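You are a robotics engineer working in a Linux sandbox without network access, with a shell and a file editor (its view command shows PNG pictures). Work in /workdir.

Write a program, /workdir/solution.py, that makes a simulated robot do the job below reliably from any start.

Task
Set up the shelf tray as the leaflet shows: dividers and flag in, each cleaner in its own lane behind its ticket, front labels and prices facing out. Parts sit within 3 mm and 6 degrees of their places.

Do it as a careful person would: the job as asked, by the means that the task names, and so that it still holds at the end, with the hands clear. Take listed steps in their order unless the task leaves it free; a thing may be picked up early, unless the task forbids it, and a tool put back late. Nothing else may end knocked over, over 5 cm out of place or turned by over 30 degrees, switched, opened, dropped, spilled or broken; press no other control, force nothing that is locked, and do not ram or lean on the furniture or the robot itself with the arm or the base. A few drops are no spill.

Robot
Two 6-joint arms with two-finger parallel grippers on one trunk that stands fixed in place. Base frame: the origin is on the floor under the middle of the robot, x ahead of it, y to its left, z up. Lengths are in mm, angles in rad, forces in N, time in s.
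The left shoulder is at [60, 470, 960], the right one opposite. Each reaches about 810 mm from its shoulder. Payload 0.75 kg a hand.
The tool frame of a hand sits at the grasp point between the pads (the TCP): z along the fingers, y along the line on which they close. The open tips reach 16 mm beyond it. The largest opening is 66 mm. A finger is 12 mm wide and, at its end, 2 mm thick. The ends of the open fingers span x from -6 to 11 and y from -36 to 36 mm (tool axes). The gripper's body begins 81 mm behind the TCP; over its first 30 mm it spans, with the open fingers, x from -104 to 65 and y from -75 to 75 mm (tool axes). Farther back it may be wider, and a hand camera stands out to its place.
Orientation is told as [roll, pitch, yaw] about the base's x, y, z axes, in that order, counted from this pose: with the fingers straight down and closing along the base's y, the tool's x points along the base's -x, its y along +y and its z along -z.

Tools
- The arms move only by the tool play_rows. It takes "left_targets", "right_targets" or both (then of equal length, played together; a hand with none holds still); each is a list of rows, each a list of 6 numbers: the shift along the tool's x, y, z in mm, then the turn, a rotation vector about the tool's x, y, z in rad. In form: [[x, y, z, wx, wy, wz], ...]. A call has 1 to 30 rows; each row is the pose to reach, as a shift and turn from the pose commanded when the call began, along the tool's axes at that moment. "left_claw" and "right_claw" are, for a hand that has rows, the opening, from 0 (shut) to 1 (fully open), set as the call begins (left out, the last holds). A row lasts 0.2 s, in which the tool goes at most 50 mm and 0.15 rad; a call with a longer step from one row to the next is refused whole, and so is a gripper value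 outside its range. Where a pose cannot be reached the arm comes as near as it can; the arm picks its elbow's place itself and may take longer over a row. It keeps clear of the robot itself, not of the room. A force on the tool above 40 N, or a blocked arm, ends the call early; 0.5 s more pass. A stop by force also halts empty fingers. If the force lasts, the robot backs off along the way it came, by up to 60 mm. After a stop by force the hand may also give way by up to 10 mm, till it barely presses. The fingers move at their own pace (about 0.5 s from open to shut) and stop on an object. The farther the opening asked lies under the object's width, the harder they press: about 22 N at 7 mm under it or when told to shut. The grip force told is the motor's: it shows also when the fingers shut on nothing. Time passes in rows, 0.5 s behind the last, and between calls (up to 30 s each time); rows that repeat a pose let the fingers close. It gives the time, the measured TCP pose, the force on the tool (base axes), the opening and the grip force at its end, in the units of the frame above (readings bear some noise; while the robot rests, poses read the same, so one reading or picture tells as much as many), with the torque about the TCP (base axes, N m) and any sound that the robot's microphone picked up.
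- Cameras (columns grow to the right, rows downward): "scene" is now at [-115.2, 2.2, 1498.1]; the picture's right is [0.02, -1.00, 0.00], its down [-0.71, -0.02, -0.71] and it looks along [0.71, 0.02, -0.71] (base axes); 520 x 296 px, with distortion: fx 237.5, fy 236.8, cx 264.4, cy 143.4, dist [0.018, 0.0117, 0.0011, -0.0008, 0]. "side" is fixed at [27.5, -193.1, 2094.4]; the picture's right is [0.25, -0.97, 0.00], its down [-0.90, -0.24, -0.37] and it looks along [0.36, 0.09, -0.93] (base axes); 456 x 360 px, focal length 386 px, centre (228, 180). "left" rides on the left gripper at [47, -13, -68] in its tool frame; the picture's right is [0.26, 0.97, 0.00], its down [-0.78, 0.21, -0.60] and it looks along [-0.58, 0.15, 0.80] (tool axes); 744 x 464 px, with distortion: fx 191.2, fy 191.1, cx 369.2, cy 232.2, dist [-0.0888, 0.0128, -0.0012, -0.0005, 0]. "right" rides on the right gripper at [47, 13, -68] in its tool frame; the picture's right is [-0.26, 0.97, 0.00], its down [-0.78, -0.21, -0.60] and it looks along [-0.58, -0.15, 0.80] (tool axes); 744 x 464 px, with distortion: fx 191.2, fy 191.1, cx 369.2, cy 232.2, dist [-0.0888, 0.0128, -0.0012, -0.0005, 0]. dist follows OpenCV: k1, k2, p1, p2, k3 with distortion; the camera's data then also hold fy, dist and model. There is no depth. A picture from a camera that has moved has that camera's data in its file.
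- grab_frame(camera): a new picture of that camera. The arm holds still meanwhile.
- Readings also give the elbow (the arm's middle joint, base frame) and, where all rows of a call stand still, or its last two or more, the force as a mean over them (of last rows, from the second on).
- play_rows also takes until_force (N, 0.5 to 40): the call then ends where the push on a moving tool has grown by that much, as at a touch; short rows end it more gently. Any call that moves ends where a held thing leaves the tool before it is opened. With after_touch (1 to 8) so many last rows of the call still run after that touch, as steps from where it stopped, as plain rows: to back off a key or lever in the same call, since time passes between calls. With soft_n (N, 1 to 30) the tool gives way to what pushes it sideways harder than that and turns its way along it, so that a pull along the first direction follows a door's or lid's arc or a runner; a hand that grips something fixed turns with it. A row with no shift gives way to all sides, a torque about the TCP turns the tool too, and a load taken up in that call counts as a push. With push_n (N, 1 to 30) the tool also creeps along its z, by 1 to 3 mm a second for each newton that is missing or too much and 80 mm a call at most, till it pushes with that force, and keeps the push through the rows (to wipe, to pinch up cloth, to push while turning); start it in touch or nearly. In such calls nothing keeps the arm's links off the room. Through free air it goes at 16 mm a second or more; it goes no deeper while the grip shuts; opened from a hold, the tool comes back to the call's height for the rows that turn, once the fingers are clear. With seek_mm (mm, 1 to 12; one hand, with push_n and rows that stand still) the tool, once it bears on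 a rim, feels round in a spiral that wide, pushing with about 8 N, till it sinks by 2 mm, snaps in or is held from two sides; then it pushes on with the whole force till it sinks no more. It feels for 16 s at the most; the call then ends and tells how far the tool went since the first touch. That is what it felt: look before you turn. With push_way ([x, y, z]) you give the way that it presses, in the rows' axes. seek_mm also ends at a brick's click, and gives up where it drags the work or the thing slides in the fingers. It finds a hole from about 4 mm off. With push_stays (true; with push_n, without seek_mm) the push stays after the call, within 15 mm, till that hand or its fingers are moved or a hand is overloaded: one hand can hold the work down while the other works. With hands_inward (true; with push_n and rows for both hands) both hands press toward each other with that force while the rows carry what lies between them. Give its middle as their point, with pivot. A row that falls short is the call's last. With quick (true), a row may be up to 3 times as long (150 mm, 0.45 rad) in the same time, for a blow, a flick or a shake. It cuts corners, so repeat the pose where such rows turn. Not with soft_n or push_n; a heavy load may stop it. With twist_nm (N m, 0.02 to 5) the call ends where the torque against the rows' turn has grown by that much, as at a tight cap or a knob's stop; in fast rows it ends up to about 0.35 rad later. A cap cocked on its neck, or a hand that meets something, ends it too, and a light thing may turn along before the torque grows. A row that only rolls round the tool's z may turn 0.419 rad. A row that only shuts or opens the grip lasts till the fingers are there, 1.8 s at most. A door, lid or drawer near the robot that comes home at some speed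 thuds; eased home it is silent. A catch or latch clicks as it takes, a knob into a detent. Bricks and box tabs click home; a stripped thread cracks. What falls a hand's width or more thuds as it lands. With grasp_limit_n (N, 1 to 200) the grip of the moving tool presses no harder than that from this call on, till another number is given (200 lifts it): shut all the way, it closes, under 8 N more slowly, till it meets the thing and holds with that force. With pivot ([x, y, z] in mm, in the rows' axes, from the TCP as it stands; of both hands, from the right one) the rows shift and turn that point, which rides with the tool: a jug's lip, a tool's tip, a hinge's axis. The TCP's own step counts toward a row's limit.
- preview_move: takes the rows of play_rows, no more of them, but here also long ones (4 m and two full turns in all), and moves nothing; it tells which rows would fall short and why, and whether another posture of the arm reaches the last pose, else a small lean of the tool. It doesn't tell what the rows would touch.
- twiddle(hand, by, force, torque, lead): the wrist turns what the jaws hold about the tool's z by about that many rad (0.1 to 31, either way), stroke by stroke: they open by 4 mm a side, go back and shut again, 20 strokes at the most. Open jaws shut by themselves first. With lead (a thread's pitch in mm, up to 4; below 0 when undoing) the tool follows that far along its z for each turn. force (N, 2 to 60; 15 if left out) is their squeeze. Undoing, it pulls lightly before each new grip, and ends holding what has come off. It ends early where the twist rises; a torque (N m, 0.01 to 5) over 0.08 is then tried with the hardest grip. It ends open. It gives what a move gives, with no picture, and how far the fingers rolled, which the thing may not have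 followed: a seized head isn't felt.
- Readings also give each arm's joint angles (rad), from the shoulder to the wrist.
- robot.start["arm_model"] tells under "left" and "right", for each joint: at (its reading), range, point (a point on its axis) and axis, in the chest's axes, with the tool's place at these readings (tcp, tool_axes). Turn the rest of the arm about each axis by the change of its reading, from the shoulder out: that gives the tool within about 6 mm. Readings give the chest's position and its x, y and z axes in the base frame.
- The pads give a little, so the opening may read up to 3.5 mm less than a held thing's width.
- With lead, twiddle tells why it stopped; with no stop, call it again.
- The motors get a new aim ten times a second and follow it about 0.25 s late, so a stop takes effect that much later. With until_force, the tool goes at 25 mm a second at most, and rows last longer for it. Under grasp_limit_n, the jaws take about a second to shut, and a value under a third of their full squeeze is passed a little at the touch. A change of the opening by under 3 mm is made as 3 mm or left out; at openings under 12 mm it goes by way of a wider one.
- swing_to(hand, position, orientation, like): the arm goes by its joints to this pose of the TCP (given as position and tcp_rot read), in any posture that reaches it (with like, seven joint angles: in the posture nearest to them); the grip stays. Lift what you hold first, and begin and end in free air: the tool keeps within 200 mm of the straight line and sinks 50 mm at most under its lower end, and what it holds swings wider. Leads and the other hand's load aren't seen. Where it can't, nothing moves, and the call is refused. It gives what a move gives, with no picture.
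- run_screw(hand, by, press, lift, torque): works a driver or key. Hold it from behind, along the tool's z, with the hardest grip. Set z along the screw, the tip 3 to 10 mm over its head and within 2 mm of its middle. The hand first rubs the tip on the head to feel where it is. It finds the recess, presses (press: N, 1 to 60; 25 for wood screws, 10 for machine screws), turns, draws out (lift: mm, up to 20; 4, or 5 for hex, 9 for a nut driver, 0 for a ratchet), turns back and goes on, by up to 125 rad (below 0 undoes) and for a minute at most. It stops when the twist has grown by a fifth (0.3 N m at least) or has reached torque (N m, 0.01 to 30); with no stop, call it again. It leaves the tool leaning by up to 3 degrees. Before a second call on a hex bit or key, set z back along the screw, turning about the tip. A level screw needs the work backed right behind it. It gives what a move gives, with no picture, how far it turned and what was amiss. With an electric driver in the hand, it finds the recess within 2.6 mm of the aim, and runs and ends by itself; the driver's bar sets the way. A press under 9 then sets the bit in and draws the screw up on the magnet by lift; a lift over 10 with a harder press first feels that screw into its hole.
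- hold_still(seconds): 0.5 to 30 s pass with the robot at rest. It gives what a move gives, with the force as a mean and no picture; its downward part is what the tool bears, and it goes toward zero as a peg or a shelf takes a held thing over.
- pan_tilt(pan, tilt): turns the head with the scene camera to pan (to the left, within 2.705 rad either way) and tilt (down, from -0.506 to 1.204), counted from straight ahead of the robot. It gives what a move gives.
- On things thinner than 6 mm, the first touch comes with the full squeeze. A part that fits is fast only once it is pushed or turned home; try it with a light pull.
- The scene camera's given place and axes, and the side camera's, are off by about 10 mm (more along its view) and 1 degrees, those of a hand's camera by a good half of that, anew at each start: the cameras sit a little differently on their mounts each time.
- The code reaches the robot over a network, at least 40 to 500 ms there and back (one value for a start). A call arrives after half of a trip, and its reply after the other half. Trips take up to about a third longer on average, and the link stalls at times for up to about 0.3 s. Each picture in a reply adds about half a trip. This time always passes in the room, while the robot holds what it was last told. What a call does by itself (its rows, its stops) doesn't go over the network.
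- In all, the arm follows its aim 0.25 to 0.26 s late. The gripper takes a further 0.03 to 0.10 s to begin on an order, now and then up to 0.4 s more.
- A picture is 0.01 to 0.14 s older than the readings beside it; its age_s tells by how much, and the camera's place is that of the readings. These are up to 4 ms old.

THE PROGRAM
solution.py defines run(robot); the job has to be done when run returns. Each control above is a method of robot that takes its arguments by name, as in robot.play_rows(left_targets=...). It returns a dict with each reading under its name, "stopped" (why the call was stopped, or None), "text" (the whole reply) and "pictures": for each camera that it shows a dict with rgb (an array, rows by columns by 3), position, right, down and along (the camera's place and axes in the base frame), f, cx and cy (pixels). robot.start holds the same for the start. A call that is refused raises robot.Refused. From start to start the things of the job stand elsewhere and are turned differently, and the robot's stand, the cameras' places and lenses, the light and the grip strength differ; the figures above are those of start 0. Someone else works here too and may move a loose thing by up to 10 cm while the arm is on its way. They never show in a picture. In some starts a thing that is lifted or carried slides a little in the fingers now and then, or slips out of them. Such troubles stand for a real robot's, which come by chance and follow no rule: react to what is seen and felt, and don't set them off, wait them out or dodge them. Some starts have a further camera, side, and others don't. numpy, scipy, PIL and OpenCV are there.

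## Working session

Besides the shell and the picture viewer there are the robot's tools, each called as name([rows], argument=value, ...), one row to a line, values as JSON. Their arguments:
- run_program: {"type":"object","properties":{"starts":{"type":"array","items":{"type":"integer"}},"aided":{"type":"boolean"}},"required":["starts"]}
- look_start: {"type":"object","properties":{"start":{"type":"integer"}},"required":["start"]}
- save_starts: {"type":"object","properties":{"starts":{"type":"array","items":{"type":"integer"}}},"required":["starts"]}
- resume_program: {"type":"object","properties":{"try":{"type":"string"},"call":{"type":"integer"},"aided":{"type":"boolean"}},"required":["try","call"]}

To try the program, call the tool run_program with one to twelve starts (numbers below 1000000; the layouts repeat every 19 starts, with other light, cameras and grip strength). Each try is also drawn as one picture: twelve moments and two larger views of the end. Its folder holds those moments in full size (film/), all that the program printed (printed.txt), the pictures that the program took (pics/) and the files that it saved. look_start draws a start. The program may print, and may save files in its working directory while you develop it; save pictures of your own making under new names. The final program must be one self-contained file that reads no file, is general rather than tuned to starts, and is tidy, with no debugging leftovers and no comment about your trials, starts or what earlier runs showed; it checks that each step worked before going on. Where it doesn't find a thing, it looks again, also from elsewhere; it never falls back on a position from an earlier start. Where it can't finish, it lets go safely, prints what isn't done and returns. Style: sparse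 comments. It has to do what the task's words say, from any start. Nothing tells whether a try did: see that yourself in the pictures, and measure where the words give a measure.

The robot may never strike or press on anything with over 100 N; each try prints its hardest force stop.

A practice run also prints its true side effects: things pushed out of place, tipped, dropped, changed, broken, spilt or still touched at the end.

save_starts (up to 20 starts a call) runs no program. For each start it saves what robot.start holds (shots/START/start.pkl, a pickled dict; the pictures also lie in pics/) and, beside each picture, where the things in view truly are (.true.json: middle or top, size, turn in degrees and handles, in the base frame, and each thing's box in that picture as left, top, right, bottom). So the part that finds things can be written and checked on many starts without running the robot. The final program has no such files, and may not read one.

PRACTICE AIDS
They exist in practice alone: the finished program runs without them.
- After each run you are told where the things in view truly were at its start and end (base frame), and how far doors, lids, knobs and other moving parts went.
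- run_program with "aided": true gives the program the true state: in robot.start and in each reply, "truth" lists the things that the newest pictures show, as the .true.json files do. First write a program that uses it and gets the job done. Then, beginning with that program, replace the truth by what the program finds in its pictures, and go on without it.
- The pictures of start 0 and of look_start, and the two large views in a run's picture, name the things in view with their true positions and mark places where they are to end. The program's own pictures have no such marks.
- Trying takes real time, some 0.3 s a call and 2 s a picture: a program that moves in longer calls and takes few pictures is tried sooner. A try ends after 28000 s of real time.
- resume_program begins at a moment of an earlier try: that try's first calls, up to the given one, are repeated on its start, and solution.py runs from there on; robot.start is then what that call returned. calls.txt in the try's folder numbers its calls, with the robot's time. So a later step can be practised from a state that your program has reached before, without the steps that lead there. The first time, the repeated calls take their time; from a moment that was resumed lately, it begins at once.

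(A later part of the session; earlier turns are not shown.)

```bash
cd /workdir; cat src/g_*.py
```

```text
# ---------------------------------------------------------------- arms

OPEN, PINCH, WANDER, SEATED = 66., np.array([3.5, 0, 8]), spread(.8, .25), spread((.3, .3, .1), .4)
DROOP, DRAG = rad([0, 1.21, .95, 2.3, .77, 0]), rad([0, .7, .44, .7, .34, 0])
FINGERS, HAND = {s: Shape(finger_pieces(s)) for s in (-1, 1)}, Shape(hand_pieces())
INSET = 7
FINGER_SKIN, HAND_CORE = {s: shape.skin(9) for s, shape in FINGERS.items()}, Shape(hand_pieces(INSET)).skin(13)
BALLS = np.array([(0, 0, -5, 38), (0, 35, -45, 35), (0, -35, -45, 35), (0, 50, -93, 42), (0, -50, -93, 42),
                  (45, 0, -85, 35), (-70, 0, -108, 48), (0, 0, -150, 45)], float)


class Stuck(Exception):
    pass


def reading(reply, side):
    roll, pitch, yaw = reply[side + '_tcp_rot']
    return frame(reply[side + '_position'], turn(2, yaw) @ turn(1, pitch) @ turn(0, roll) @ DOWN)


def finger_skin(gap):
    return np.vstack([P + (0, s * gap / 2, 0) for s, P in FINGER_SKIN.items()])


def strides(T):
    """Length of each step of a path of poses, with a turn counted at 300 mm a radian."""
    D = np.diff(T, axis=-3)
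    return np.maximum(norm(D[..., :3, 3]), 212 * np.sqrt((D[..., :3, :3] ** 2).sum((-1, -2))))


class Arm(Node):
    """The true tool frame: the motors' reading with offsets of the joints and the tool, and a wander that fades."""

    def __init__(self, belief, robot, side):
        super().__init__(belief, None, np.zeros(18), np.r_[rad([1.3, 1.1, 1.1, 2.5, 1.6, 3]), spread((2, 2, 2.5), .3), WANDER])
        self.robot, self.side, self.held, self.calibrated, self.memo = robot, side, None, False, (None, None, None)
        self.note(robot.start)
        self.aim, self.bias, self.twin = self.q, np.zeros(6), None
        mount = inv(reading(robot.start, side)) @ told_pose(robot.start['pictures'][side])
        self.camera = Node(belief, self, mount, spread((5, 4.5, 10), .5))

    def note(self, reply):
        self.bow, self.gap = -1 if reply[self.side + '_joint angles'][5] < 0 else 1, reply[self.side + '_finger_gap']
        self.q, self.reply = joints(self.side, reading(reply, self.side), self.bow), reply

    def rest(self):
        """Commands the pose that is read now, so that later rows start from a known one."""
        self.aim = self.q
        position, orientation, like = ([float(x) for x in self.reply[self.side + key]]
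                                       for key in ('_position', '_tcp_rot', '_joint angles'))
        with contextlib.suppress(self.robot.Refused):
            self.note(self.robot.swing_to(hand=self.side, position=position, orientation=orientation, like=like))

    def offset(self):
        return step(self.state[6:12] + self.state[12:])

    def tool(self, q):
        return chain(self.side, q + self.state[:6])[-1] @ self.offset()

    def angles(self, T, bow=None):
        return joints(self.side, T @ inv(self.offset()), self.bow if bow is None else bow) - self.state[:6]

    def pose(self):
        if self.memo[0] is not self.state or self.memo[1] is not self.q:
            self.memo = self.state, self.q, self.tool(self.q)
        return self.memo[2]

    def jacobian(self):
        J, own = np.zeros((6, len(self.belief.P))), adjoint(self.pose())
        screws = [adjoint(T)[:, 3 + axis] for T, axis in zip(chain(self.side, self.q + self.state[:6]), AXES)]
        J[:, self.part] = np.hstack([np.transpose(screws), own, own])
        return J

    def nudge(self, x):
        self.state = self.state + x

    def fade(self, travel):
        keep, i = np.exp(-travel / 300), np.arange(self.part.stop - 6, self.part.stop)
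        P = self.belief.P
        P[i] *= keep
        P[:, i] *= keep
        P[i, i] += (1 - keep ** 2) * WANDER ** 2
        self.state = self.state * np.r_[np.ones(12), np.full(6, keep)]

    def balls(self, q):
        """Centres and radii of balls that cover the arm and what it holds."""
        frames, own = chain(self.side, q + self.state[:6]), BALLS
        if self.held:
            own = np.vstack([own, np.c_[put(self.held.state, self.held.balls[:, :3]), self.held.balls[:, 3]]])
        links = [put(frames[k], np.outer(np.linspace(.2, 1, 5), LINKS[k])) for k in (2, 1)]
        return np.concatenate([put(frames[-1], own[:, :3])] + links, -2), np.r_[own[:, 3], np.full(10, 45.)]

    def spacing(self, Q, others):
        """How far the arm in the postures Q is from some sets of balls."""
        centres, radii = self.balls(Q)
        return np.min([(norm(centres[..., None, :] - there) - radii[:, None] - size).min((-1, -2)) for there, size in others], 0)

    def fingers(self, parent, T):
        return [Body(None, 'finger', shape, parent, T @ frame((0, s * self.gap / 2, 0))) for s, shape in FINGERS.items()]

    def send(self, aims, **options):
        start = inv(chain(self.side, self.aim)[-1])
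        options[self.side + '_targets'] = [unstep(start @ T).tolist() for T in chain(self.side, aims)[-1]]
        reply = self.robot.play_rows(**options)
        self.note(reply)
        self.twin.note(reply)
        whole = not reply['stopped'] and not any('out of reach' in key for key in reply)
        self.aim = aims[-1]
        if not whole:
            self.rest()
        return whole

    def grip(self, opening):
        self.send(np.tile(self.aim, (3, 1)), **{self.side + '_claw': float(opening) / OPEN})

    def lag(self, Q):
        """Middle and half width of the band in which weight and friction let each joint trail its aim."""
        frames, masses = chain(self.side, Q), {2: .8, 3: .6, 6: 1.45 if self.held and self.held.kind == 'bottle' else 1}
        load = np.transpose([sum(m * (np.cross(UP, frames[k][:, :3, 3] - T[:, :3, 3]) * T[:, :3, axis]).sum(1)
                                 for k, m in masses.items() if k > j) for j, (T, axis) in enumerate(zip(frames, AXES))]) / 1000
        return self.bias - DROOP * load, rad(.14) + DRAG * np.abs(load)

    def follow(self, Q, speed, touching=False, **options):
        """Follows closely spaced joint angles at speeds in mm a row, leading each joint by its lag."""
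        Q, aims = np.vstack([self.q, Q]), [self.aim]
        middle, half = self.lag(Q)
        side = np.clip((self.aim - self.q - middle[0]) / half[0], -1, 1)
        for k in range(1, len(Q)):
            side = np.clip(side + 25 * (Q[k] - Q[k - 1]) / half[k], -1, 1)
            aims.append(Q[k] + middle[k] + side * half[k])
        run = np.r_[0, np.cumsum(strides(chain(self.side, np.array(aims))[-1]) / speed + 1e-6)]
        calls = int(run[-1] / 23) + 1
        n = int(run[-1] / calls) + 3
        pace = np.cumsum(np.minimum(np.minimum(np.arange(1, n + 1), np.arange(n, 0, -1)), 3))
        whole = True
        for call in range(calls):
            waits = np.ones(0 if call < calls - 1 else 4 if np.max(speed) > 13 else 1)
            at = (call + np.r_[pace / pace[-1], waits]) * run[-1] / calls
            whole = whole and self.send(np.transpose([np.interp(at, run, a) for a in np.transpose(aims)]), **options)
        self.fade(strides(self.tool(Q)).sum() + 4)
        if whole and not touching:
            self.bias = self.bias + .15 * (np.abs(side) > .99) * np.clip(Q[-1] - self.q, -.01, .01)
        return whole

    def line(self, start, end, n):
        d = unstep(inv(start) @ end)
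        return self.angles(np.array([start @ step(d * t) for t in np.arange(1, n + 1) / n]))

    def glide(self, T, speed=8, touching=False):
        """Moves the tool straight to T, or as far as the joints allow."""
        Q = self.line(self.pose(), T, int(strides(np.array([self.pose(), T]))[0] / 3) + 6)
        fine = np.cumprod((slack(Q) > -.08) & (np.abs(np.diff(np.vstack([self.q, Q]), axis=0)).max(1) < .3)).astype(bool)
        return bool(fine.any()) and self.follow(Q[fine], speed, touching) and fine.all()


# ---------------------------------------------------------------- routes

class Room:
    """Distance to the nearest thing, up to 60 mm, on a grid. Each thing counts as solid down to the table."""
    CELL, LOW, SIZE = 4., np.array([100., -840, TABLE_Z]), np.array([170, 420, 100])

    def __init__(self, bodies):
        height = np.zeros(self.SIZE[:2], np.float32)
        hulls = [(put(body.pose(), P) - self.LOW) / self.CELL for body in bodies for P in body.shape.hulls]
        for P in sorted(hulls, key=lambda P: P[:, 2].max()):
            outline = cv2.convexHull(np.rint(P[:, 1::-1] * 16).astype(np.int32))
            cv2.fillConvexPoly(height, outline, float(P[:, 2].max()), cv2.LINE_8, 4)
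        flat = np.array([np.minimum(cv2.distanceTransform((height < level - .3).astype(np.uint8), cv2.DIST_L2, 3), 15) ** 2
                         for level in range(self.SIZE[2])], np.uint8).reshape(self.SIZE[2], -1)
        self.squares = flat.copy()
        for k in range(1, 15):
            np.minimum(self.squares[k:], np.minimum(flat[:-k], 255 - k * k) + np.uint8(k * k), out=self.squares[k:])

    def gaps(self, P):
        i = np.clip(((P - self.LOW) / self.CELL + .5).astype(np.int32), 0, self.SIZE - 1)
        return self.squares[i[..., 2], i[..., 0] * self.SIZE[1] + i[..., 1]]

    def clearance(self, arm, Q, points):
        """How far an arm in the postures Q, with the given points on its tool, is from things."""
        T = arm.tool(Q)
        groups = (put(T, HAND_CORE), INSET), (put(T, points), 0), (arm.balls(Q)[0][..., -10:-5, :], 30)
        return np.min([np.sqrt(self.gaps(P).min(-1), dtype=float) * self.CELL - radius for P, radius in groups], 0)


def level(arm, Q):
    """Postures with the same wrist points in which the held thing is upright."""
    T = arm.tool(Q)
    up = T[..., :3, :3] @ arm.held.state[:3, 2]
    axis, cos = np.cross(up, UP), up[..., 2]
    K = np.cross(np.eye(3), axis[..., None, :])
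    R = (np.eye(3) + K + K @ K / (1.001 + cos[..., None, None])) @ T[..., :3, :3]
    levelled = arm.angles(frame(T[..., :3, 3] + (R[..., 2] - T[..., :3, 2]) * LINKS[5, 2], R)) - Q
    t = np.linspace(0, 1, Q.shape[-2])[:, None]
    return Q + levelled - (1 - t) * levelled[..., :1, :] - t * levelled[..., -1:, :]


def route(arm, goal, bow, room, points):
    """Joint angles and speeds along a cheap way to a tool pose, with a leg up, aside and up at either end; else None."""
    def margins(Q):
        """Clearance, and whether it is enough: near an end, a little less than at that end will do."""
        T, gap, apart_ = arm.tool(Q), room.clearance(arm, Q, points), arm.spacing(Q, others)
        far = strides(np.stack(np.broadcast_arrays(T[..., None, :, :], arm.tool(ends)), -3))[..., 0]
        need = np.minimum(np.where(far < graze, tight, np.where(far < 220, np.maximum(tight, .5), 9)).min(-1), 9)
        return np.minimum(gap, apart_ - 10), (gap > need) & (apart_ > nearest)

    def price(Q):
        fine = (slack(Q, .2 if bow == arm.bow else 0).min(-1) > -.06) & (np.abs(np.diff(Q, axis=-2)).max((-1, -2)) < .5)
        Q = np.nan_to_num(Q)
        gap, enough = margins(Q)
        cost = (strides(arm.tool(Q)) * (1 + (np.maximum(32 - gap[..., 1:], 0) / 7) ** 2)).sum(-1)
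        return np.where(fine & enough.all(-1), cost, np.inf)

    def legs(T, bow, at_random):
        back = -unit(unit((T[:3, 3] - SHOULDER[arm.side]) * (1, 1, 0)) + (1, 0, 0))
        moves = [(up * UP, away * back, more * UP) for up, away, more in [
            (0, 0, 0), (25, 0, 0), (60, 0, 0), (110, 0, 0), (180, 0, 0), (0, 70, 0), (0, 140, 0), (25, 70, 0), (60, 70, 0),
            (110, 70, 0), (110, 140, 0), (180, 140, 0), (0, 70, 70), (12, 100, 130), (25, 140, 70), (60, 140, 110)]]
        if at_random:
            moves = [(120 * up ** 3 * UP, 200 * away * turn(2, 4 * (way - .5)) @ back, 200 * more * UP)
                     for up, away, way, more in RNG.random((90, 4))]
        Q = arm.angles(shifted(T, np.clip(np.arange(25)[:, None] / 8 - np.arange(3), 0, 1) @ np.array(moves)), bow)
        cost = price(Q)
        keep = np.flatnonzero(np.isfinite(cost))[:16]
        return Q[keep], cost[keep]

    def across(a, b, n):
        Q = a[:, None] + np.linspace(0, 1, n)[:, None] * (b - a)[:, None]
        return level(arm, Q) if arm.held else Q

    def closely(Q):
        run = np.r_[0, np.cumsum(strides(arm.tool(Q)) + 1e-6)]
        Q = np.transpose([np.interp(np.linspace(0, run[-1], int(run[-1] / 3) + 7), run, q) for q in Q.T])
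        gap, enough = margins(Q)
        speeds = np.interp(minimum_filter1d(gap, 15), (6, 36), (12, 24 if arm.held else 36))
        return (Q[1:], speeds[1:]) if enough.all() else None

    ends, others = np.array([arm.q, arm.angles(goal, bow)]), [arm.twin.balls(arm.twin.q)]
    if slack(ends[1]) < -.06 or arm.spacing(ends[1], others) < 5:
        return None
    tight, nearest = room.clearance(arm, ends, points) - 2.5, min(15, arm.spacing(ends, others).min() - 2.5)
    for attempt, graze in enumerate((15, 15, 15, 30, 30, 50)):
        (A, out), (B, home) = legs(arm.pose(), arm.bow, attempt % 3), legs(goal, bow, attempt % 3)
        i, j = (k.ravel() for k in np.indices((len(A), len(B))))
        bound = out[i] + home[j] + strides(arm.tool(np.stack([A[i, -1], B[j, -1]], 1)))[:, 0]
        best, way = np.inf, None
        for batch in np.array_split(np.argsort(bound), len(bound) // 16 + 1):
            if not len(batch) or bound[batch[0]] > best:
                break
            middles = across(A[i[batch], -1], B[j[batch], -1], 40)
            costs = price(middles) + out[i[batch]] + home[j[batch]]
            for k in np.argsort(costs):
                checked = costs[k] < best and closely(np.vstack([A[i[batch[k]]], middles[k], B[j[batch[k]], ::-1]]))
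                if checked:
                    best, way = costs[k], checked
        if way:
            return way
    return None
```

```bash
cd /workdir; cat src/h_*.py src/i_*.py
```

```text
# ---------------------------------------------------------------- what is known of the room

class Part(Body):
    """A thing that goes into the tray, with the ways to hold it."""

    def __init__(self, belief, kind, name, pieces, points, azimuths, tilts, liked, width, opening, depth):
        super().__init__(belief, name, Shape(pieces))
        self.kind, self.width, self.opening, self.depth, self.skin = kind, width, opening, depth, self.shape.skin(12)
        self.facing = np.zeros(180)
        rows = [(p, a, t, r) for p in points for a in azimuths for t in tilts for r in (0, 180) if t or not r]
        T = np.array([frame(p, attitude(*rad([a, t, r]))) @ frame(-PINCH) for p, a, t, r in rows])
        cost = np.array([((t - liked) / 25) ** 2 + r / 180 * (.4 if kind == 'bottle' else 2) + norm(np.subtract(p, points[0])) / 25
                         for p, a, t, r in rows])
        fits = [self.shape.distance(put(G, finger_skin(width + 3)), 9).min() > -1
                and self.shape.distance(put(G, HAND_CORE), 20).min() > INSET + 4 for G in T]
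        bows = (1, -1) if kind == 'flag' else (1,)
        self.grasps, self.bows = np.concatenate([T[fits]] * len(bows)), np.repeat(bows, sum(fits))
        self.costs = np.tile(cost[fits], len(bows)) + 2 * (self.bows < 0)
        size = self.shape.high - self.shape.low
        long = size.argmax()
        radius = norm(np.delete(size, long)) / 2
        self.balls = np.c_[self.shape.middle + np.outer(np.linspace(-.4, .4, 5) * size[long], np.eye(3)[long]), np.full(5, radius)]
        self.foot = box(*zip(self.shape.low[:2], self.shape.high[:2]), (0,), None)[0] * (.15 if kind == 'flag' else 1)

    def away(self, grasps):
        """Where the open hand waits before it takes hold, relative to the grasp."""
        if self.kind == 'flag':
            return -70 * unit(grasps[..., :3, 2] * (1, 1, 0)) + 10 * UP
        return np.broadcast_to(48 * UP, grasps.shape[:-2] + (3,))


def divider(belief):
    return Part(belief, 'divider', 'divider', divider_pieces(), [(0, 0, 48), (-25, 0, 48)], (0, 180), (0, 15, 25, 35, 45, 55),
                30, 3, 28, BACK_Z - FLOOR_Z)


def ticket(belief):
    return Part(belief, 'ticket', 'ticket', ticket_pieces(WHITE), [(0, y, 36) for y in (0, -8, 8, -16, 16)], (90, -90),
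                range(0, 55, 6), 15, 3, 22, FRONT_Z - FLOOR_Z)


def flag(belief):
    return Part(belief, 'flag', 'flag', flag_pieces(), [(0, 0, z) for z in (125, 105, 145, 85)], (0, 90, -90),
                range(40, 91, 5), 65, 9, 40, SOCKET_Z - FLOOR_Z)


def bottle(belief, name):
    low, _, radius, _, y = CLEANERS[name]['cap']
    return Part(belief, 'bottle', name, bottle_pieces(CLEANERS[name]), [(0, y, low + 8.5)], range(0, 360, 15),
                (0, 20, 35, 48, 60), 15, 2 * radius - 1, 52, 68)


class World:
    def __init__(self, robot):
        self.robot, self.belief = robot, Belief()
        belief = self.belief
        self.left, self.right = self.arms = [Arm(belief, robot, side) for side in ('left', 'right')]
        self.left.twin, self.right.twin = self.right, self.left
        self.head = Node(belief, None, np.eye(4), np.zeros(6))
        self.eye = Node(belief, self.head, np.eye(4), spread((9, 9, 15), 1.1))
        self.lenses = itertools.cycle([Node(belief, None, np.eye(4), np.zeros(6)) for _ in range(8)])
        self.tray, self.holder, self.carton = (Body(belief, name, Shape(pieces)) for name, pieces in (
            ('tray', tray_pieces()), ('holder', holder_pieces()), ('carton', carton_pieces())))
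        self.dividers, self.tickets = [divider(belief) for _ in SLOTS], [ticket(belief) for _ in LANES]
        self.flag, self.bottles = flag(belief), [bottle(belief, name) for name in CLEANERS for _ in range(2)]
        seats = DIVIDER_SEATS + TICKET_SEATS + [(0, 0)]
        for part, (x, y) in zip(self.dividers + self.tickets + [self.flag], seats):
            part.reset(self.holder, frame((x, y, 8)), SEATED)
        self.known, self.barred, self.rooms, self.done = [], [], [], {}

    def group(self, body):
        return [body] + [part for part in self.dividers + self.tickets + [self.flag] + self.bottles if part.parent is body]

    def bar(self, T, x, y, height):
        """Keeps the arms out of a box."""
        body = Body(None, 'barred', Shape([box(x, y, (0, height), UNSEEN)]), None, T)
        self.barred.append(body)
        return body

    def room(self, without=None):
        bodies = [body for body in self.known + self.barred if body is not without and body.parent not in self.arms]
        corners = np.array([put(body.pose(), [body.shape.low, body.shape.high]) for body in bodies])
        for listed, then, room in self.rooms:
            if listed == bodies and np.abs(then - corners).max() < 3:
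                return room
        self.rooms = [(bodies, corners, Room(bodies))] + self.rooms[:1]
        return self.rooms[0][2]

    def shoot(self, arm=None):
        """A picture whose camera pose stays in the filter for the next few pictures."""
        name = arm.side if arm else 'scene'
        picture = self.robot.grab_frame(camera=name)['pictures'][name]
        if not arm:
            self.head.state = told_pose(picture)
        lens = next(self.lenses)
        lens.reset(arm.camera if arm else self.eye, np.eye(4), spread(.25, .06))
        lens.pass_to(None)
        shot = Shot(picture, lens, self.known)
        shot.raw = picture['rgb']
        for each in self.arms:
            shot.hands += each.fingers(lens, inv(each.camera.state)) if each is arm else each.fingers(None, each.pose()) + [
                Body(None, 'hand', HAND, None, each.pose())]
        return shot

    def calibrate(self, arm, shots):
        """Finds the hand camera's mount from the open fingers, which stay put and dark in all pictures."""
        picture = self.robot.start['pictures'][arm.side]
        shot = Shot({**picture, 'rgb': np.max([picture['rgb']] + [shot.raw for shot in shots], 0)}, arm.camera, [])
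        shot.hands = arm.fingers(arm, np.eye(4))
        quality = fit(shot, arm, shot.hands, .55)
        for shot in shots:
            shot.hands[:2] = arm.fingers(shot.camera, inv(arm.camera.state))
        return quality is not None and quality >= .55

    def slip(self, body):
        """Spread and axes of a sudden move that a body may have made."""
        if body.parent in self.arms:
            x, _, z = body.parent.pose()[2, :3]
            return spread((4, .5, 9), (1.5, 8, 1.5)), inv(body.state) @ frame(PINCH, turn(1, np.arctan2(x, z)))
        return spread((4, 4, 1), (1, 1, 8)) if isinstance(body, Part) else spread((6, 6, 0), (0, 0, 2)), np.eye(4)

    def match(self, shots, body):
        """Fits a body with its load, and returns the pictures that bear it out.

        A sudden move is assumed if that explains all the pictures together clearly better.
        """
        def trial(order, moved):
            self.belief.restore(before)
            if moved:
                body.loosen(*self.slip(body))
            qualities = [fit(shot, body, bodies, body.need) for shot in order]
            good = [shot for shot, quality in zip(order, qualities) if (quality or 0) >= body.need]
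            gain = sum(quality - .7 * body.need for quality in qualities if (quality or 0) >= body.need)
            return gain - moved * (.06 + .035 * len(order)), good, self.belief.snapshot(), qualities

        bodies, before = [part for part in self.group(body) if part in self.known], self.belief.snapshot()
        trials = [trial(shots, False)]
        if any(quality is not None and quality < .8 for quality in trials[0][3]):
            trials += [trial(order, True) for order in (shots, shots[::-1])[:len(shots)]]
        _, good, after, _ = max(trials, key=lambda result: result[0])
        self.belief.restore(after)
        if body in self.bottles:
            for shot in good:
                self.face(shot, body)
        return good

    def put_at(self, body, parent, T, shot, mm, deg):
        """Believes that body stands upright near T, as seen in shot."""
        body.reset(shot.camera, inv(shot.camera.pose()) @ T, spread((mm, mm, 20), (3, 3, deg)), frame(body.shape.middle))
        body.pass_to(parent)
        body.pin(body.state, spread((1e3, 1e3, .3), (.1, .1, 1e3)))

    def clues(self, body, shot, middle):
        if body in self.bottles:
            return by_colour(*probes(body, [body], np.array([-.1, 0, 1]), 4), 16)
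        if body is self.carton:
            groups = [(np.array([(-89.7, y, z) for y in np.linspace(-170, 170, 18) for z in (8, 28)]), CARD, TABLE, 1)]
        else:
            groups = by_colour(*probes(body, self.group(body), shot.camera.pose()[:3, 3] - middle, 5))
        low, high = body.shape.low - 18, body.shape.high + 18
        around = [(low[0], y, 0) for y in np.linspace(low[1], high[1], 14)]
        around += [(x, y, 0) for x in np.linspace(low[0], 0, 4) for y in (low[1], high[1])]
        return groups + [(np.array(around), TABLE, CARD if body is self.carton else GREY, .5)]

    def hunt(self, shots, body, parent, middle, reach, count=6):
        """Searches the pictures for a body and keeps the pose that its outlines bear out best."""
        is_bottle = body in self.bottles
        yaws = rad(np.arange(0, 360, 15) if is_bottle else np.arange(-24, 25, 3))
        found = search(shots, self.clues(body, shots[0], middle), middle, reach, yaws, 3 if is_bottle else 5, count)
        poses = [T @ upright(0, 0, 0, half) for _, T in found if self.vacant(body, T)
                 for half in ((0, np.pi) if is_bottle and body.name == 'floor cleaner' else (0,))]
        group, before, former = self.group(body), self.belief.snapshot(), body.parent
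        new = [part for part in group if part not in self.known]
        self.known += new
        best, kept = 0, before
        for T in poses:
            self.put_at(body, parent, T, shots[0], *((5, 12) if is_bottle else (12, 4)))
            if max([fit(shot, body, group, body.need) or 0 for shot in shots]) >= body.need:
                score = sum(q - body.need + .12 for q in (fit(shot, body, group, 2) for shot in shots) if q is not None)
                if score > best:
                    best, kept = score, self.belief.snapshot()
            self.belief.restore(before)
            if best > .3 * len(shots):
                break
        self.belief.restore(kept)
        body.parent = parent if best else former
        if not best:
            self.known[:] = [part for part in self.known if part not in new]
        elif is_bottle:
            body.facing[:] = 0
            for shot in shots:
                self.face(shot, body)
        return best > 0

    def vacant(self, body, T):
        others = [part for part in self.known if part is not body and (part in self.bottles) == (body in self.bottles)
                  and part.parent is not body]
        return all(norm(T[:2, 3] - part.pose()[:2, 3]) > (35 if body in self.bottles else 100) for part in others)

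    def sure(self, part):
        """Whether the print has shown which way a bottle faces."""
        return lead(part.facing) > 3

    def face(self, shot, part):
        """Turns the believed pose of a bottle to agree with its print, once that is beyond doubt."""
        evidence = read_label(shot, part)
        vote = maximum_filter1d(evidence, 7, mode='wrap') + .1 * evidence
        part.facing = part.facing + vote * min(lead(vote) / 6, 1)
        part.facing = np.maximum(part.facing - part.facing.max(), -45)
        if not self.sure(part):
            return
        k = (part.facing.argmax() + 90) % 180 - 90
        if abs(k) > 6:
            part.facing, evidence = np.roll(part.facing, -k), np.roll(evidence, -k)
            part.loosen(spread(0, (0, 0, 10)) if part.name == 'bleach' else spread((1, 3, 0), (0, 0, 1)))
            part.state = part.state @ upright(0, 0, 0, rad(2. * k))
        near = np.arange(-8, 9)
        k = near[evidence[near].argmax()]
        if part.name == 'bleach' and abs(k) < 8 and evidence[k] > max(3, .7 * evidence.max()):
            before = part.state
            part.pin(before @ upright(0, 0, 0, rad(2. * k)), spread(1e3, (1e3, 1e3, 1.5 + 8 / evidence[k])))
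            part.facing = np.roll(part.facing, -round(heading(inv(before) @ part.state) / rad(2)))


# ---------------------------------------------------------------- planning

HOME = {'left': frame((225, 520, 1210), attitude(rad(10), rad(25))), 'right': frame((225, -520, 1210), attitude(rad(-10), rad(25)))}
HOP, PATIENCE = 5., 3600.


class Place:
    """A pose on an anchor: a part's goal, or else a stand, which has a cost and needs less care."""

    def __init__(self, anchor, T, cost=0., final=False):
        self.anchor, self.T, self.cost, self.final = anchor, T, cost, final

    def pose(self, height=0., aside=(0, 0)):
        return shifted(self.anchor.pose() @ self.T @ frame((*aside, 0)), height * UP)

    def miss(self, part):
        """Where the corners of a part's foot are, from where they belong."""
        return put(inv(self.pose()) @ part.pose(), part.foot) - part.foot

    def has(self, part, within):
        T, points = inv(self.pose()) @ part.pose(), np.outer((0, 1), part.shape.middle)
        return part.parent is self.anchor and norm(put(T, points) - points).max() < within and norm(rotvec(T[:3, :3])) < rad(2 * within)


class Planner(World):
    def rise(self, part, anchor):
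        """How far above its place a part is clear of what stands round it."""
        return 48 if anchor is self.carton else part.depth + (10 if part.kind == 'bottle' else 24)

    def effort(self, arm, part, places, grasps, bows):
        """Cost of holding a part at each place by each grasp, and the wrist's roll there."""
        poses = np.array([place.pose() for place in places])
        T = poses[:, None] @ grasps
        rises = np.array([self.rise(part, place.anchor) for place in places])[:, None, None] * UP
        Q = [arm.angles(shifted(T, d), bows) for d in (0, rises, part.away(grasps) @ np.swapaxes(poses[:, :3, :3], 1, 2))]
        free = np.min([slack(q) for q in Q], 0)
        free[np.abs(Q[1] - Q[0]).max(-1) > 1.2] = -1
        cost, room = np.full(free.shape, np.inf), self.room(part)
        for row, there, away, spare in zip(cost, Q[0], Q[2], free):
            ok = spare > 0
            gap = room.clearance(arm, np.array([there[ok], away[ok]][:2 if part.kind == 'flag' else 1]), finger_skin(part.opening)).min(0)
            row[ok] = np.where(gap > 3, (np.maximum(.35 - spare[ok], 0) / .17) ** 2 + (np.maximum(20 - gap, 0) / 7) ** 2, np.inf)
        return cost, Q[0][..., 5]

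    def stands(self, part):
        """Free places where a part can wait for another grasp."""
        others = [body for body in self.known if body is not part]
        if part.kind != 'bottle':
            spots = {'divider': [(0, y) for y in SLOTS], 'ticket': [(POCKET_X, y) for y in LANES], 'flag': []}[part.kind]
            places = [Place(self.tray, upright(x, y, FLOOR_Z)) for x, y in spots]
            return [place for place in places if all(norm(place.pose()[:3, 3] - body.pose()[:3, 3]) > 20
                                                     for body in others if body is not self.tray)]
        spots = [(self.tray, x, y, FLOOR_Z) for x in (-31, -12) for y in LANES]
        spots += [(self.carton, x, y, 4) for x in (-35, 0) for y in (110, 55, 0, -55, -110)]
        found, skin = [], part.skin[part.skin[:, 2] > 9]
        for anchor, x, y, z in spots:
            places = [Place(anchor, upright(x, y, z, yaw)) for yaw in rad(np.arange(0, 360, 30))]
            P = put(np.array([place.pose(8) for place in places]), skin).reshape(-1, 3)
            gaps = np.min([body.shape.distance(put(inv(body.pose()), P), 14) for body in others], 0).reshape(12, -1).min(1)
            for place, gap in zip(places, gaps):
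                place.cost = ((14 - gap) / 6) ** 2
            found.append([place for place, gap in zip(places, gaps) if gap > 4.5])
        boxed = sorted(found[8:], key=lambda places: -sum(4 - place.cost for place in places))
        return sum(found[:8] + boxed[:2], [])

    def hops(self, part, start, end):
        """Cost of each move from the start places to the end places by each grasp."""
        swing = np.abs(start[1][:, None] - end[1]) * (part.grasps[:, 2, 2] > -.99)
        return np.where(swing < 2.9, start[0][:, None] + end[0] + part.costs + HOP, np.inf)

    def plan(self, part, goal):
        """The arm, the grasp and the place of the next move, and the cost that remains from each place."""
        here = [self.effort(arm, part, [Place(part.parent, part.state)], part.grasps, part.bows) for arm in self.arms]
        for places in ([goal], None):
            places = places or [goal] + self.stands(part)
            there = [self.effort(arm, part, places, part.grasps, part.bows) for arm in self.arms]
            between = np.min([self.hops(part, each, each).min(-1) for each in there], 0)
            left, own = np.r_[0, np.full(len(places) - 1, np.inf)], np.array([place.cost for place in places])
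            for _ in range(3):
                left[1:] = ((between + left).min(1) + own)[1:]
            total = np.array([self.hops(part, a, b)[0] for a, b in zip(here, there)]) + left[:, None]
            if total.min() < 2.4 * HOP:
                break
        if not np.isfinite(total.min()):
            raise Stuck('no grasp reaches both the part and its place')
        a, p, g = np.unravel_index(total.argmin(), total.shape)
        return self.arms[a], g, places[p], dict(zip(places, left))

    def choose(self, arm, part, left):
        """The best place for a part as it really sits in the hand, given the cost that remains from each."""
        if len(left) == 2:
            left.update((place, 2.5 * HOP + place.cost) for place in self.stands(part))
        costs = self.effort(arm, part, list(left), inv(part.state)[None], arm.bow)[0][:, 0]
        return list(left)[np.argmin(costs + np.minimum(list(left.values()), 60))]

    def viewpoint(self, arm, targets, hidden, others, distance, tilt, used, liking):
        """A free tool pose from which the hand camera sees many of the target points; None if there is none."""
        a, t, r, d = (x.ravel() for x in np.meshgrid(np.arange(-120, 121, 15), (5, 20, 35, 50, 65, 80), (0, 180),
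                                                      distance * np.array([.8, 1, 1.25, 1.6, 2.1])))
        R, middle = attitude(rad(a), rad(t), rad(r)), targets.mean(0)
        eyes = middle - d[:, None] * (R @ unit(np.array([-.17, 0, 1])))
        T = frame(eyes - R @ arm.camera.state[:3, 3], R)
        Q = arm.angles(T, 1)
        i = np.flatnonzero((slack(Q) > .1) & (put(T, -LINKS[5])[:, 0] > -60))
        gap = np.minimum(self.room().clearance(arm, Q[i], finger_skin(OPEN)), arm.spacing(Q[i], others) - 10)
        i, gap = i[gap > 22], gap[gap > 22]
        if not len(i):
            return None
        rays = unit(eyes[i, None] - targets)
        clear = self.room(hidden).gaps(targets[:, None] + rays[:, :, None] * np.arange(10, 130, 4.)[:, None]).min(-1) > 0
        centres, radii = others[0]
        to = centres - targets[:, None]
        along = np.clip(np.einsum('ntk,tbk->ntb', rays, to), 0, d[i, None, None])
        clear &= (norm(to - along[..., None] * rays[:, :, None]) > .6 * radii).all(-1)
        score = (4 * clear.mean(1) - 2 * np.abs(np.log(d[i] / distance)) - ((t[i] - tilt) / 35) ** 2 - r[i] / 150
                 - np.maximum(40 - gap, 0) / 30 - .12 * norm(Q[i] - arm.q) - (a[i] / 130) ** 2 + liking(rad(a[i])))
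        for pose in used:
            score -= 3 * np.exp(-(norm(T[i, :3, 3] - pose[:3, 3]) / 90) ** 2)
        return T[i[score.argmax()]]
```

```bash
cd /workdir; cat dev/trace.py; cat build.sh; cat dev/t.sh dev/e.sh; cat dev/score.py; cat dev/replay.py; cat dev/pics.py; ls runs; df -h . | tail -1
```

```text
# ================================================================ development trace
import pickle as _pk, time as _time, traceback as _tb
np.set_printoptions(precision=1, suppress=True, linewidth=200)
_F = open('trace.txt', 'w')
_L = open('log.pkl', 'wb')
class _S: n = 0; calls = 0; pics = 0; truth = None; t = 0; job = None; log = []; snaps = []; force = 0
def say(*a): print(f'[{_S.calls} p{_S.pics} {_S.t:.0f}s]', *a, file=_F, flush=True)
class Spy:
    def __init__(s, robot): s.r, s.start, s.Refused = robot, robot.start, robot.Refused; _S.truth = robot.start.get('truth')
    def __getattr__(s, name):
        def call(**a):
            rep = getattr(s.r, name)(**a); _S.calls += 1; _S.t = rep.get('time_s', _S.t)
            if rep.get('truth'): _S.truth = rep['truth']
            _S.last = rep; _S.n += 1
            _pk.dump(('log', (name, a, {k: {c: {x: y for x, y in p.items() if x != 'rgb'} for c, p in v.items()} if k == 'pictures' else v for k, v in rep.items() if k != 'text'})), _L); _L.flush()
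            odd = {k: v for k, v in rep.items() if k in ('heard',) or 'reach' in k or k == 'stopped' and v}
            if odd: say('   !!', odd)
            if _S.t > 2700: raise RuntimeError('cap')
            return rep
        return call
def _d(T): z = T[:3, 2]; return f'{T[:3,3].round()} az{np.degrees(np.arctan2(z[1],z[0])):.0f} t{np.degrees(np.arccos(np.clip(-z[2],-1,1))):.0f}{"u" if T[2,0]<1e-6 else "T"}'
def _off(A, B): d = unstep(inv(A) @ B); return np.r_[d[:3], np.degrees(d[3:])].round(1)
def _true(b):
    key = dict(tray='tray', divider='divider', flag='flag').get(b.name, b.name.split()[0])
    c = [t for t in _S.truth or [] if key in t['name']]
    if not c or b.name in ('holder', 'carton'): return ''
    m = put(b.pose(), b.shape.middle); t = min(c, key=lambda t: norm(t['centre'] - m))
    return f"true-bel {np.r_[t['centre'][:2] - put(b.pose(), b.shape.middle * (0, 0, 1))[:2], t['foot_top_z'][0] - b.pose()[2, 3], np.degrees(wrap(rad(t['yaw'] + 90) - heading(b.pose())))]}"
def _sd(b, o): s = np.sqrt(np.abs(np.diag(b.doubt(o)))); return np.r_[s[:3], np.degrees(s[3:])]
def _snap(j):
    N = j.belief.nodes; ix = lambda n: None if n is None else N.index(n)
    return dict(states=j.belief.save(), P=j.belief.P.astype(np.float32), parents=[ix(n.parent) for n in N], known=[ix(n) for n in j.known], tickets=[ix(n) for n in j.tickets],
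                names=[getattr(n, 'name', None) for n in N], arms=[dict(q=a.q, gap=a.gap, bow=a.bow, aim=a.aim, held=ix(a.held), bias=a.bias) for a in j.arms],
                facing=[b.facing.copy() for b in j.bottles], call=_S.calls)
def _wrap(cls, name, after=None, before=None):
    f = getattr(cls, name)
    def g(s, *a, **k):
        if before: before(s, *a, **k)
        r = f(s, *a, **k)
        if after: after(s, r, *a, **k)
        return r
    setattr(cls, name, g)
def _shot(s, r, arm=None):
    r.n, r.who = _S.pics, arm.side[0].upper() if arm else 'S'; _S.pics += 1
    _pk.dump(('snap', {**_snap(s), 'lens': s.belief.nodes.index(r.camera), 'who': r.who, 'log': _S.n - 1}), _L)
_wrap(World, 'shoot', _shot)
_fit = fit
def fit(shot, node, bodies, need):
    was = inv(shot.camera.pose()) @ node.pose(); q = _fit(shot, node, bodies, need)
    _S.qs.append(f"{getattr(shot,'who','')}{getattr(shot,'n','')}={q if q is None else round(q,2)}")
    if not getattr(_S, 'quiet', 0): say(f"    fit {_S.qs[-1]} {getattr(node,'name','mount')}", 'FAIL' if q is not None and q < need else '', _off(was, inv(shot.camera.pose()) @ node.pose()) if q and q >= need else '')
    return q
_S.qs = []
_restore = Belief.restore
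def _rs(s, snap): _S.snaps.append(snap); _restore(s, snap)
Belief.restore = _rs
_snapshot = Belief.snapshot
def _sn(s): r = _snapshot(s); _S.made.append(r); return r
Belief.snapshot = _sn
_S.made = []
_match = World.match
def _m(s, shots, body):
    _S.quiet, _S.qs, _S.snaps, _S.made = 1, [], [], []; was = [inv(x.camera.pose()) @ body.pose() for x in shots]
    r = _match(s, shots, body); k = [x is _S.snaps[-1] for x in _S.made].index(True) - 1; n = len(shots); _S.quiet = 0
    say('    fit', body.name, ' '.join(_S.qs[:n]), *(['JUMP', ' '.join(_S.qs[k * n:k * n + n])] if k else []), '' if r or all('None' in q for q in _S.qs) else 'FAIL',
        _off(was[-1], inv(shots[-1].camera.pose()) @ body.pose()) if r else '', f'lead {lead(body.facing):.0f}' if body in s.bottles else '')
    _S.snaps, _S.made = [], []
    return r
World.match = _m
def _hb(s, *a, **k): _S.quiet = 1
def _ha(s, r, shots, body, *a, **k): _S.quiet = 0; say('  hunt', body.name, r, body.pose()[:3, 3], round(np.degrees(heading(body.pose()))), _true(body))
_wrap(World, 'hunt', _ha, _hb)
_wrap(Job, 'go', lambda s, r, arm, T, *a, **k: say('  go', arm.side, _d(T), 'ok' if r else 'NOGO', _off(T, arm.pose()), 'bow', arm.bow))
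_wrap(Job, 'view', lambda s, r, arm, *a, **k: r or say('  NOVIEW'))
_wrap(Job, 'plan', lambda s, r, part, goal: say('PLAN', part.name, r[0].side, _d(part.pose() @ part.grasps[r[1]]), '>', _d(r[2].pose() @ part.grasps[r[1]]), 'goal' if r[2] is goal else f'stand {r[2].anchor.name} {r[2].T[:2,3]}', _true(part), '| tray', _true(s.tray)))
_wrap(Job, 'pick', lambda s, r, arm, part, *a: say(' pick', r, 'gap', arm.gap))
_wrap(Arm, 'grip', lambda s, r, o: say('   grip', s.side, o, '->', s.gap))
def _ins(s, r, arm, part, anchor):
    p = _S.place; say('   inspect', r, 'vs place', _off(p.pose(), part.pose()), 'sd', _sd(part, anchor), 'gap', arm.gap, _true(part), '| tray', _true(s.tray))
_wrap(Job, 'inspect', _ins)
_wrap(Job, 'carry', None, lambda s, arm, part, place, *a: setattr(_S, 'place', place))
_wrap(Job, 'choose', lambda s, r, *a: (setattr(_S, 'place', r), say(' CHOOSE', r.anchor.name, r.T[:2, 3], r.final)))
for _k in ('stand', 'insert'): _wrap(Job, _k, lambda s, r, *a: say(' lower', r))
_wrap(Job, 'hang', lambda s, r, arm, place, h, *a, **k: h < 0 and say('       foot', place.miss(arm.held).mean(0)))
_wrap(Job, 'release', lambda s, r, arm, part, place: say(' RELEASED', part.name, _off(place.pose(), part.pose()), _true(part), '| tray', _true(s.tray)))
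_wrap(Job, 'review', lambda s, r: say('REVIEW', [p.name for p in r], '\n'.join([''] + [f'      end {p.name} {_off(g.pose(), p.pose())} {_true(p)}' for p, g in s.done.items()]), '| tray', _true(s.tray)), lambda s: say('REVIEWING'))
_wrap(Job, 'let_go', None, lambda s, arm: say(' LETGO'))
_wrap(Job, 'find', None, lambda s, part: say(' FIND', part.name))
_wrap(Job, 'overview', None, lambda s, a: say(' OVERVIEW', [b.name for b in a]))
_wrap(Job, 'name_tickets', lambda s, r, shots: say('  tickets', r, [t.state[:2, 3].round() for t in s.tickets]))
def _gl(s, r, T, speed=8, touching=False):
    rep = _S.last
    say('     glide', s.side[0], '' if r else 'SHORT', T[:3, 3], 'miss', s.pose()[:3, 3] - T[:3, 3], _off(T, s.pose())[3:], 'F', np.array(rep.get(s.side + '_wrist_force', [0.])), 'T' * touching)
_wrap(Arm, 'glide', _gl)
_init = Job.__init__
def _new(s, robot): _init(s, robot); _S.job = s
Job.__init__ = _new
_run = run
def run(robot):
    t0 = _time.process_time(); _pk.dump(('start', robot.start), _L)
    try:
        _run(Spy(robot))
    except Exception:
        say(_tb.format_exc()); print(_tb.format_exc()[-600:])
    finally:
        j = _S.job
        say('END cpu', round(_time.process_time() - t0), [(a.side, np.degrees(a.state[:6]), a.state[6:9], a.camera.state[:3, 3], np.degrees(a.bias)) for a in j.arms])
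        if _S.truth: say('TRUTH', _S.truth)
        _L.close()
#!/bin/bash
# build.sh [final | extra.py ...]
cd /workdir; cat src/[a-z]_*.py > solution.py
if [ "$1" != final ]; then cat dev/trace.py "$@" >> solution.py; fi
python3 -c "compile(open('/workdir/solution.py').read(),'s','exec')" && wc -l solution.py
#!/bin/bash
# t.sh RUN FROM TO [grep -v pattern]
awk -v a=$2 -v b=$3 '{n=substr($1,2)+0} n>=a&&n<=b' /workdir/runs/$1/trace.txt | grep -Ev "${4:-XXXX}" | sed -E 's/ +/ /g; s/\[ /[/g; s/ [0-9]+s\]/]/; s/\. / /g; s/\.\]/]/g' | cut -c1-${W:-170}
#!/bin/bash
# e.sh RUN [extra pattern]: main events
grep -E "PLAN|pick False|lower False|FIND|OVERV|LETGO|REVIEW|!!|NOGO|NOVIEW${2:+|$2}" /workdir/runs/$1/trace.txt | sed -E 's/ +/ /g; s/\[ /[/g; s/ [0-9]+s\]/]/; s/\. / /g; s/\.\]/]/g; s/true-bel.*//' | cut -c1-${W:-130}
import sys,glob,re,pickle,os
import numpy as np
L=(121.3,43.2,-43.7,-129.)
G={'divider':[(0,y,921) for y in (79.2,7.2,-95)],'teal':[(-80.6,L[0],913)],'yellow':[(-80.6,L[1],913)],'purple':[(-80.6,L[2],913)],'green':[(-80.6,L[3],913)],'flag':[(82,0,1005)],
   'toilet':[(21,L[0],967),(-34,L[0],967)],'bathroom':[(20.5,L[1],978),(-34.5,L[1],978)],'floor':[(24,L[2],981),(-33,L[2],981)],'bleach':[(30.5,L[3],964),(-30,L[3],964)]}
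def score(T):
    t=[x for x in T if 'tray' in x['name']][0]; a=np.radians(t['yaw']+90); R=np.array([[np.cos(a),np.sin(a)],[-np.sin(a),np.cos(a)]]); out=[]
    for x in T:
        k=[k for k in G if k in x['name']]
        if not k: continue
        p=np.r_[R@(np.array(x['centre'][:2])-t['centre'][:2]),x['centre'][2]]; g=min(G[k[0]],key=lambda g:np.linalg.norm(p-g)); e=p-g; y=(x['yaw']-t['yaw']+180)%360-180
        bad=np.linalg.norm(e)>2.6 or abs(y)>4 or x.get('tilt',0)>3
        out.append((bad,f"{k[0][:4]}{'B' if g[0]>10 else 'F' if -40<g[0]<0 else ''}({e[0]:.0f},{e[1]:.0f},{e[2]:.0f};{y:.0f})"+'!!'*int(bad)))
    return out
if __name__=='__main__':
  for d in sorted(glob.glob(f'/workdir/runs/{sys.argv[1]}*')):
    s=open(d+'/trace.txt').read(); c=lambda p:len(re.findall(p,s))
    print(os.path.basename(d),re.findall(r'.*END cpu \d+|.*$',s.strip())[0][:34],{k:c(p) for k,p in dict(hops='PLAN',pickF='pick False',lowerF='lower False',inspF='inspect False',find='FIND',nogo='NOGO',noview='NOVIEW',fitF='FAIL',short='SHORT',jump='JUMP',odd='!!',over='OVERVIEW').items() if c(p)})
    m=re.search(r'TRUTH (.*)',s)
    T=eval(m.group(1)) if m else None
    if T: print('   ',' '.join(o for b,o in score(T) if b or len(sys.argv)>2))
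exec(open('/workdir/dev/lab.py').read())
class Rob:
    class Refused(Exception): pass
    def __init__(s,start): s.start=start
def read_log(name):
    F=open(f'/workdir/runs/{name}/log.pkl','rb'); x=pickle.load(F)
    if isinstance(x,dict): return x
    d=dict(start=x[1],log=[],snaps=[])
    while True:
        try: k,v=pickle.load(F)
        except Exception: return d
        d['log' if k=='log' else 'snaps'].append(v)
class Run:
    def __init__(s,name):
        s.name=name; s.d=read_log(name); s.files=sorted(glob.glob(f'/workdir/runs/{name}/pics/*.png'),key=lambda p:int(os.path.basename(p).split('_')[0])); s.files=[p for p in s.files if '/000_' not in p]; s.job=Job(Rob(s.d['start'])); s.snaps=s.d['snaps']; s.log=s.d['log']
    def truth(s,n):
        for k in range(s.snaps[n]['log'],-1,-1):
            if s.log[k][2].get('truth'): return s.log[k][2]['truth']
    def shot(s,n):
        j,sn=s.job,s.snaps[n]; N=j.belief.nodes
        j.belief.load(sn['states']); j.belief.P=sn['P'].astype(float)
        for node,p,name in zip(N,sn['parents'],sn['names']):
            node.parent=None if p is None else N[p]
            if name and name!=node.name: node.name=name; node.shape=Shape(ticket_pieces(TICKETS.get(name.split()[0],WHITE)))
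        j.known[:]=[N[i] for i in sn['known']]; j.tickets=[N[i] for i in sn['tickets']]
        for b,f in zip(j.bottles,sn['facing']): b.facing=f.copy()
        for a,v in zip(j.arms,sn['arms']):
            a.__dict__.update(v); a.held=None if v['held'] is None else N[v['held']]
        arm=dict(L=j.left,R=j.right,S=None)[sn['who']]; lens=N[sn['lens']]
        pic=s.log[sn['log']][2]['pictures'][arm.side if arm else 'scene']
        if 'rgb' not in pic: pic=dict(pic,rgb=cv2.imread(s.files[n])[...,::-1])
        sh=Shot(pic,lens,j.known); sh.raw=pic['rgb']; sh.arm=arm
        for each in j.arms: sh.hands+=each.fingers(lens,inv(each.camera.state)) if each is arm else each.fingers(None,each.pose())+[Body(None,'hand',HAND,None,each.pose())]
        return sh
    def true_of(s,n,part,anchor=None):
        """true pose of a part, carried over to the believed frame through the tray"""
        T=s.truth(n); key=part.name.split()[0]; tr=[t for t in T if 'tray' in t['name']]; c=[t for t in T if key in t['name']]
        if not tr or not c: return None
        A=s.job.tray.pose()@inv(true_pose(tr[0])); P=[A@true_pose(t) for t in c]; P=min(P,key=lambda P:norm(P[:3,3]-part.pose()[:3,3]))
        return P if norm(P[:3,3]-part.pose()[:3,3])<25 else None
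def crop(im,sh,body,S=2,m=25):
    uv=sh.pixel(put(body.pose(),body.shape.corners)); uv=uv[uv[:,0]>-999]; a=np.maximum(uv.min(0)-m,0).astype(int); b=np.minimum(uv.max(0)+m,sh.size).astype(int)
    return im[a[1]*S:b[1]*S,a[0]*S:b[0]*S]
def tile(ims,path,H=420,W=1500):
    rows=[[]]
    for im in ims:
        k=min(H/im.shape[0],W/2/im.shape[1]); im=cv2.resize(im,None,fx=k,fy=k,interpolation=cv2.INTER_AREA); im=np.pad(im,((0,H+2-im.shape[0]),(0,3),(0,0)))
        if sum(x.shape[1] for x in rows[-1])+im.shape[1]>W: rows.append([])
        rows[-1].append(im)
    rows=[np.hstack(r) for r in rows]; w=max(r.shape[1] for r in rows)
    cv2.imwrite(path,np.vstack([np.pad(r,((0,0),(0,w-r.shape[1]),(0,0))) for r in rows])[...,::-1])
class Set(Run):
    def __init__(s,name):
        s.items=pickle.load(open(f'/workdir/tmp/set_{name}.pkl','rb')); s.job=Job(Rob(s.items[0]['start'])); s.snaps={}; s.log={}; s.T={}
        for it in s.items: s.snaps[it['n']]=it['snap']; s.log[it['snap']['log']]=(0,0,dict(pictures=dict(left=it['pic'],right=it['pic']))); s.T[it['n']]=it['truth']
    def truth(s,n): return s.T[n]
    def __iter__(s):
        for it in s.items: sh=s.shot(it['n']); yield it['n'],sh,s.job.belief.nodes[it['b']]
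# pics.py RUN:n,n:key ...   overlays after a fresh fit
exec(open('/workdir/dev/replay.py').read())
ims=[]; cache={}
for arg in sys.argv[1:]:
    name,ns,key=arg.split(':')
    if name not in cache: cache={name:Run(name)}
    r=cache[name]
    for n in eval(ns+','):
        sh=r.shot(n); j=r.job; c=[b for b in j.known if key.strip('!') in b.name]
        b=min(c,key=lambda b:min(norm(b.pose()[:2,3]-a.pose()[:2,3])-100*(a.held is b) for a in j.arms))
        anchor=j.tray if b.parent in j.arms else b.parent
        if anchor: j.match(sh,anchor)
        G=[p for p in j.group(b) if p in j.known]
        q=fit(sh,b,G,.2) if '!' not in key else None; print(name,n,r.snaps[n]['who'],b.name,q)
        ims.append(crop(overlay(sh,G,3),sh,b,3))
tile(ims,'/workdir/tmp/a.png',int(os.environ.get('H',400)))
002_start1
003_start0
004_start0
005_start5
006_start15
006_start17
007_start12
007_start5
007_start7
008_start5
008_start7
009_start0
009_start5
009_start7
010_start5
011_start0
011_start12
011_start5
011_start7
012_start20
012_start21
012_start22
012_start23
012_start25
012_start26
012_start27
012_start28
013_start29
013_start30
013_start32
013_start33
013_start34
013_start35
013_start36
013_start37
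013_start42
013_start44
013_start46
013_start47
/dev/vda        252G  8.4G   73G  11% /
```

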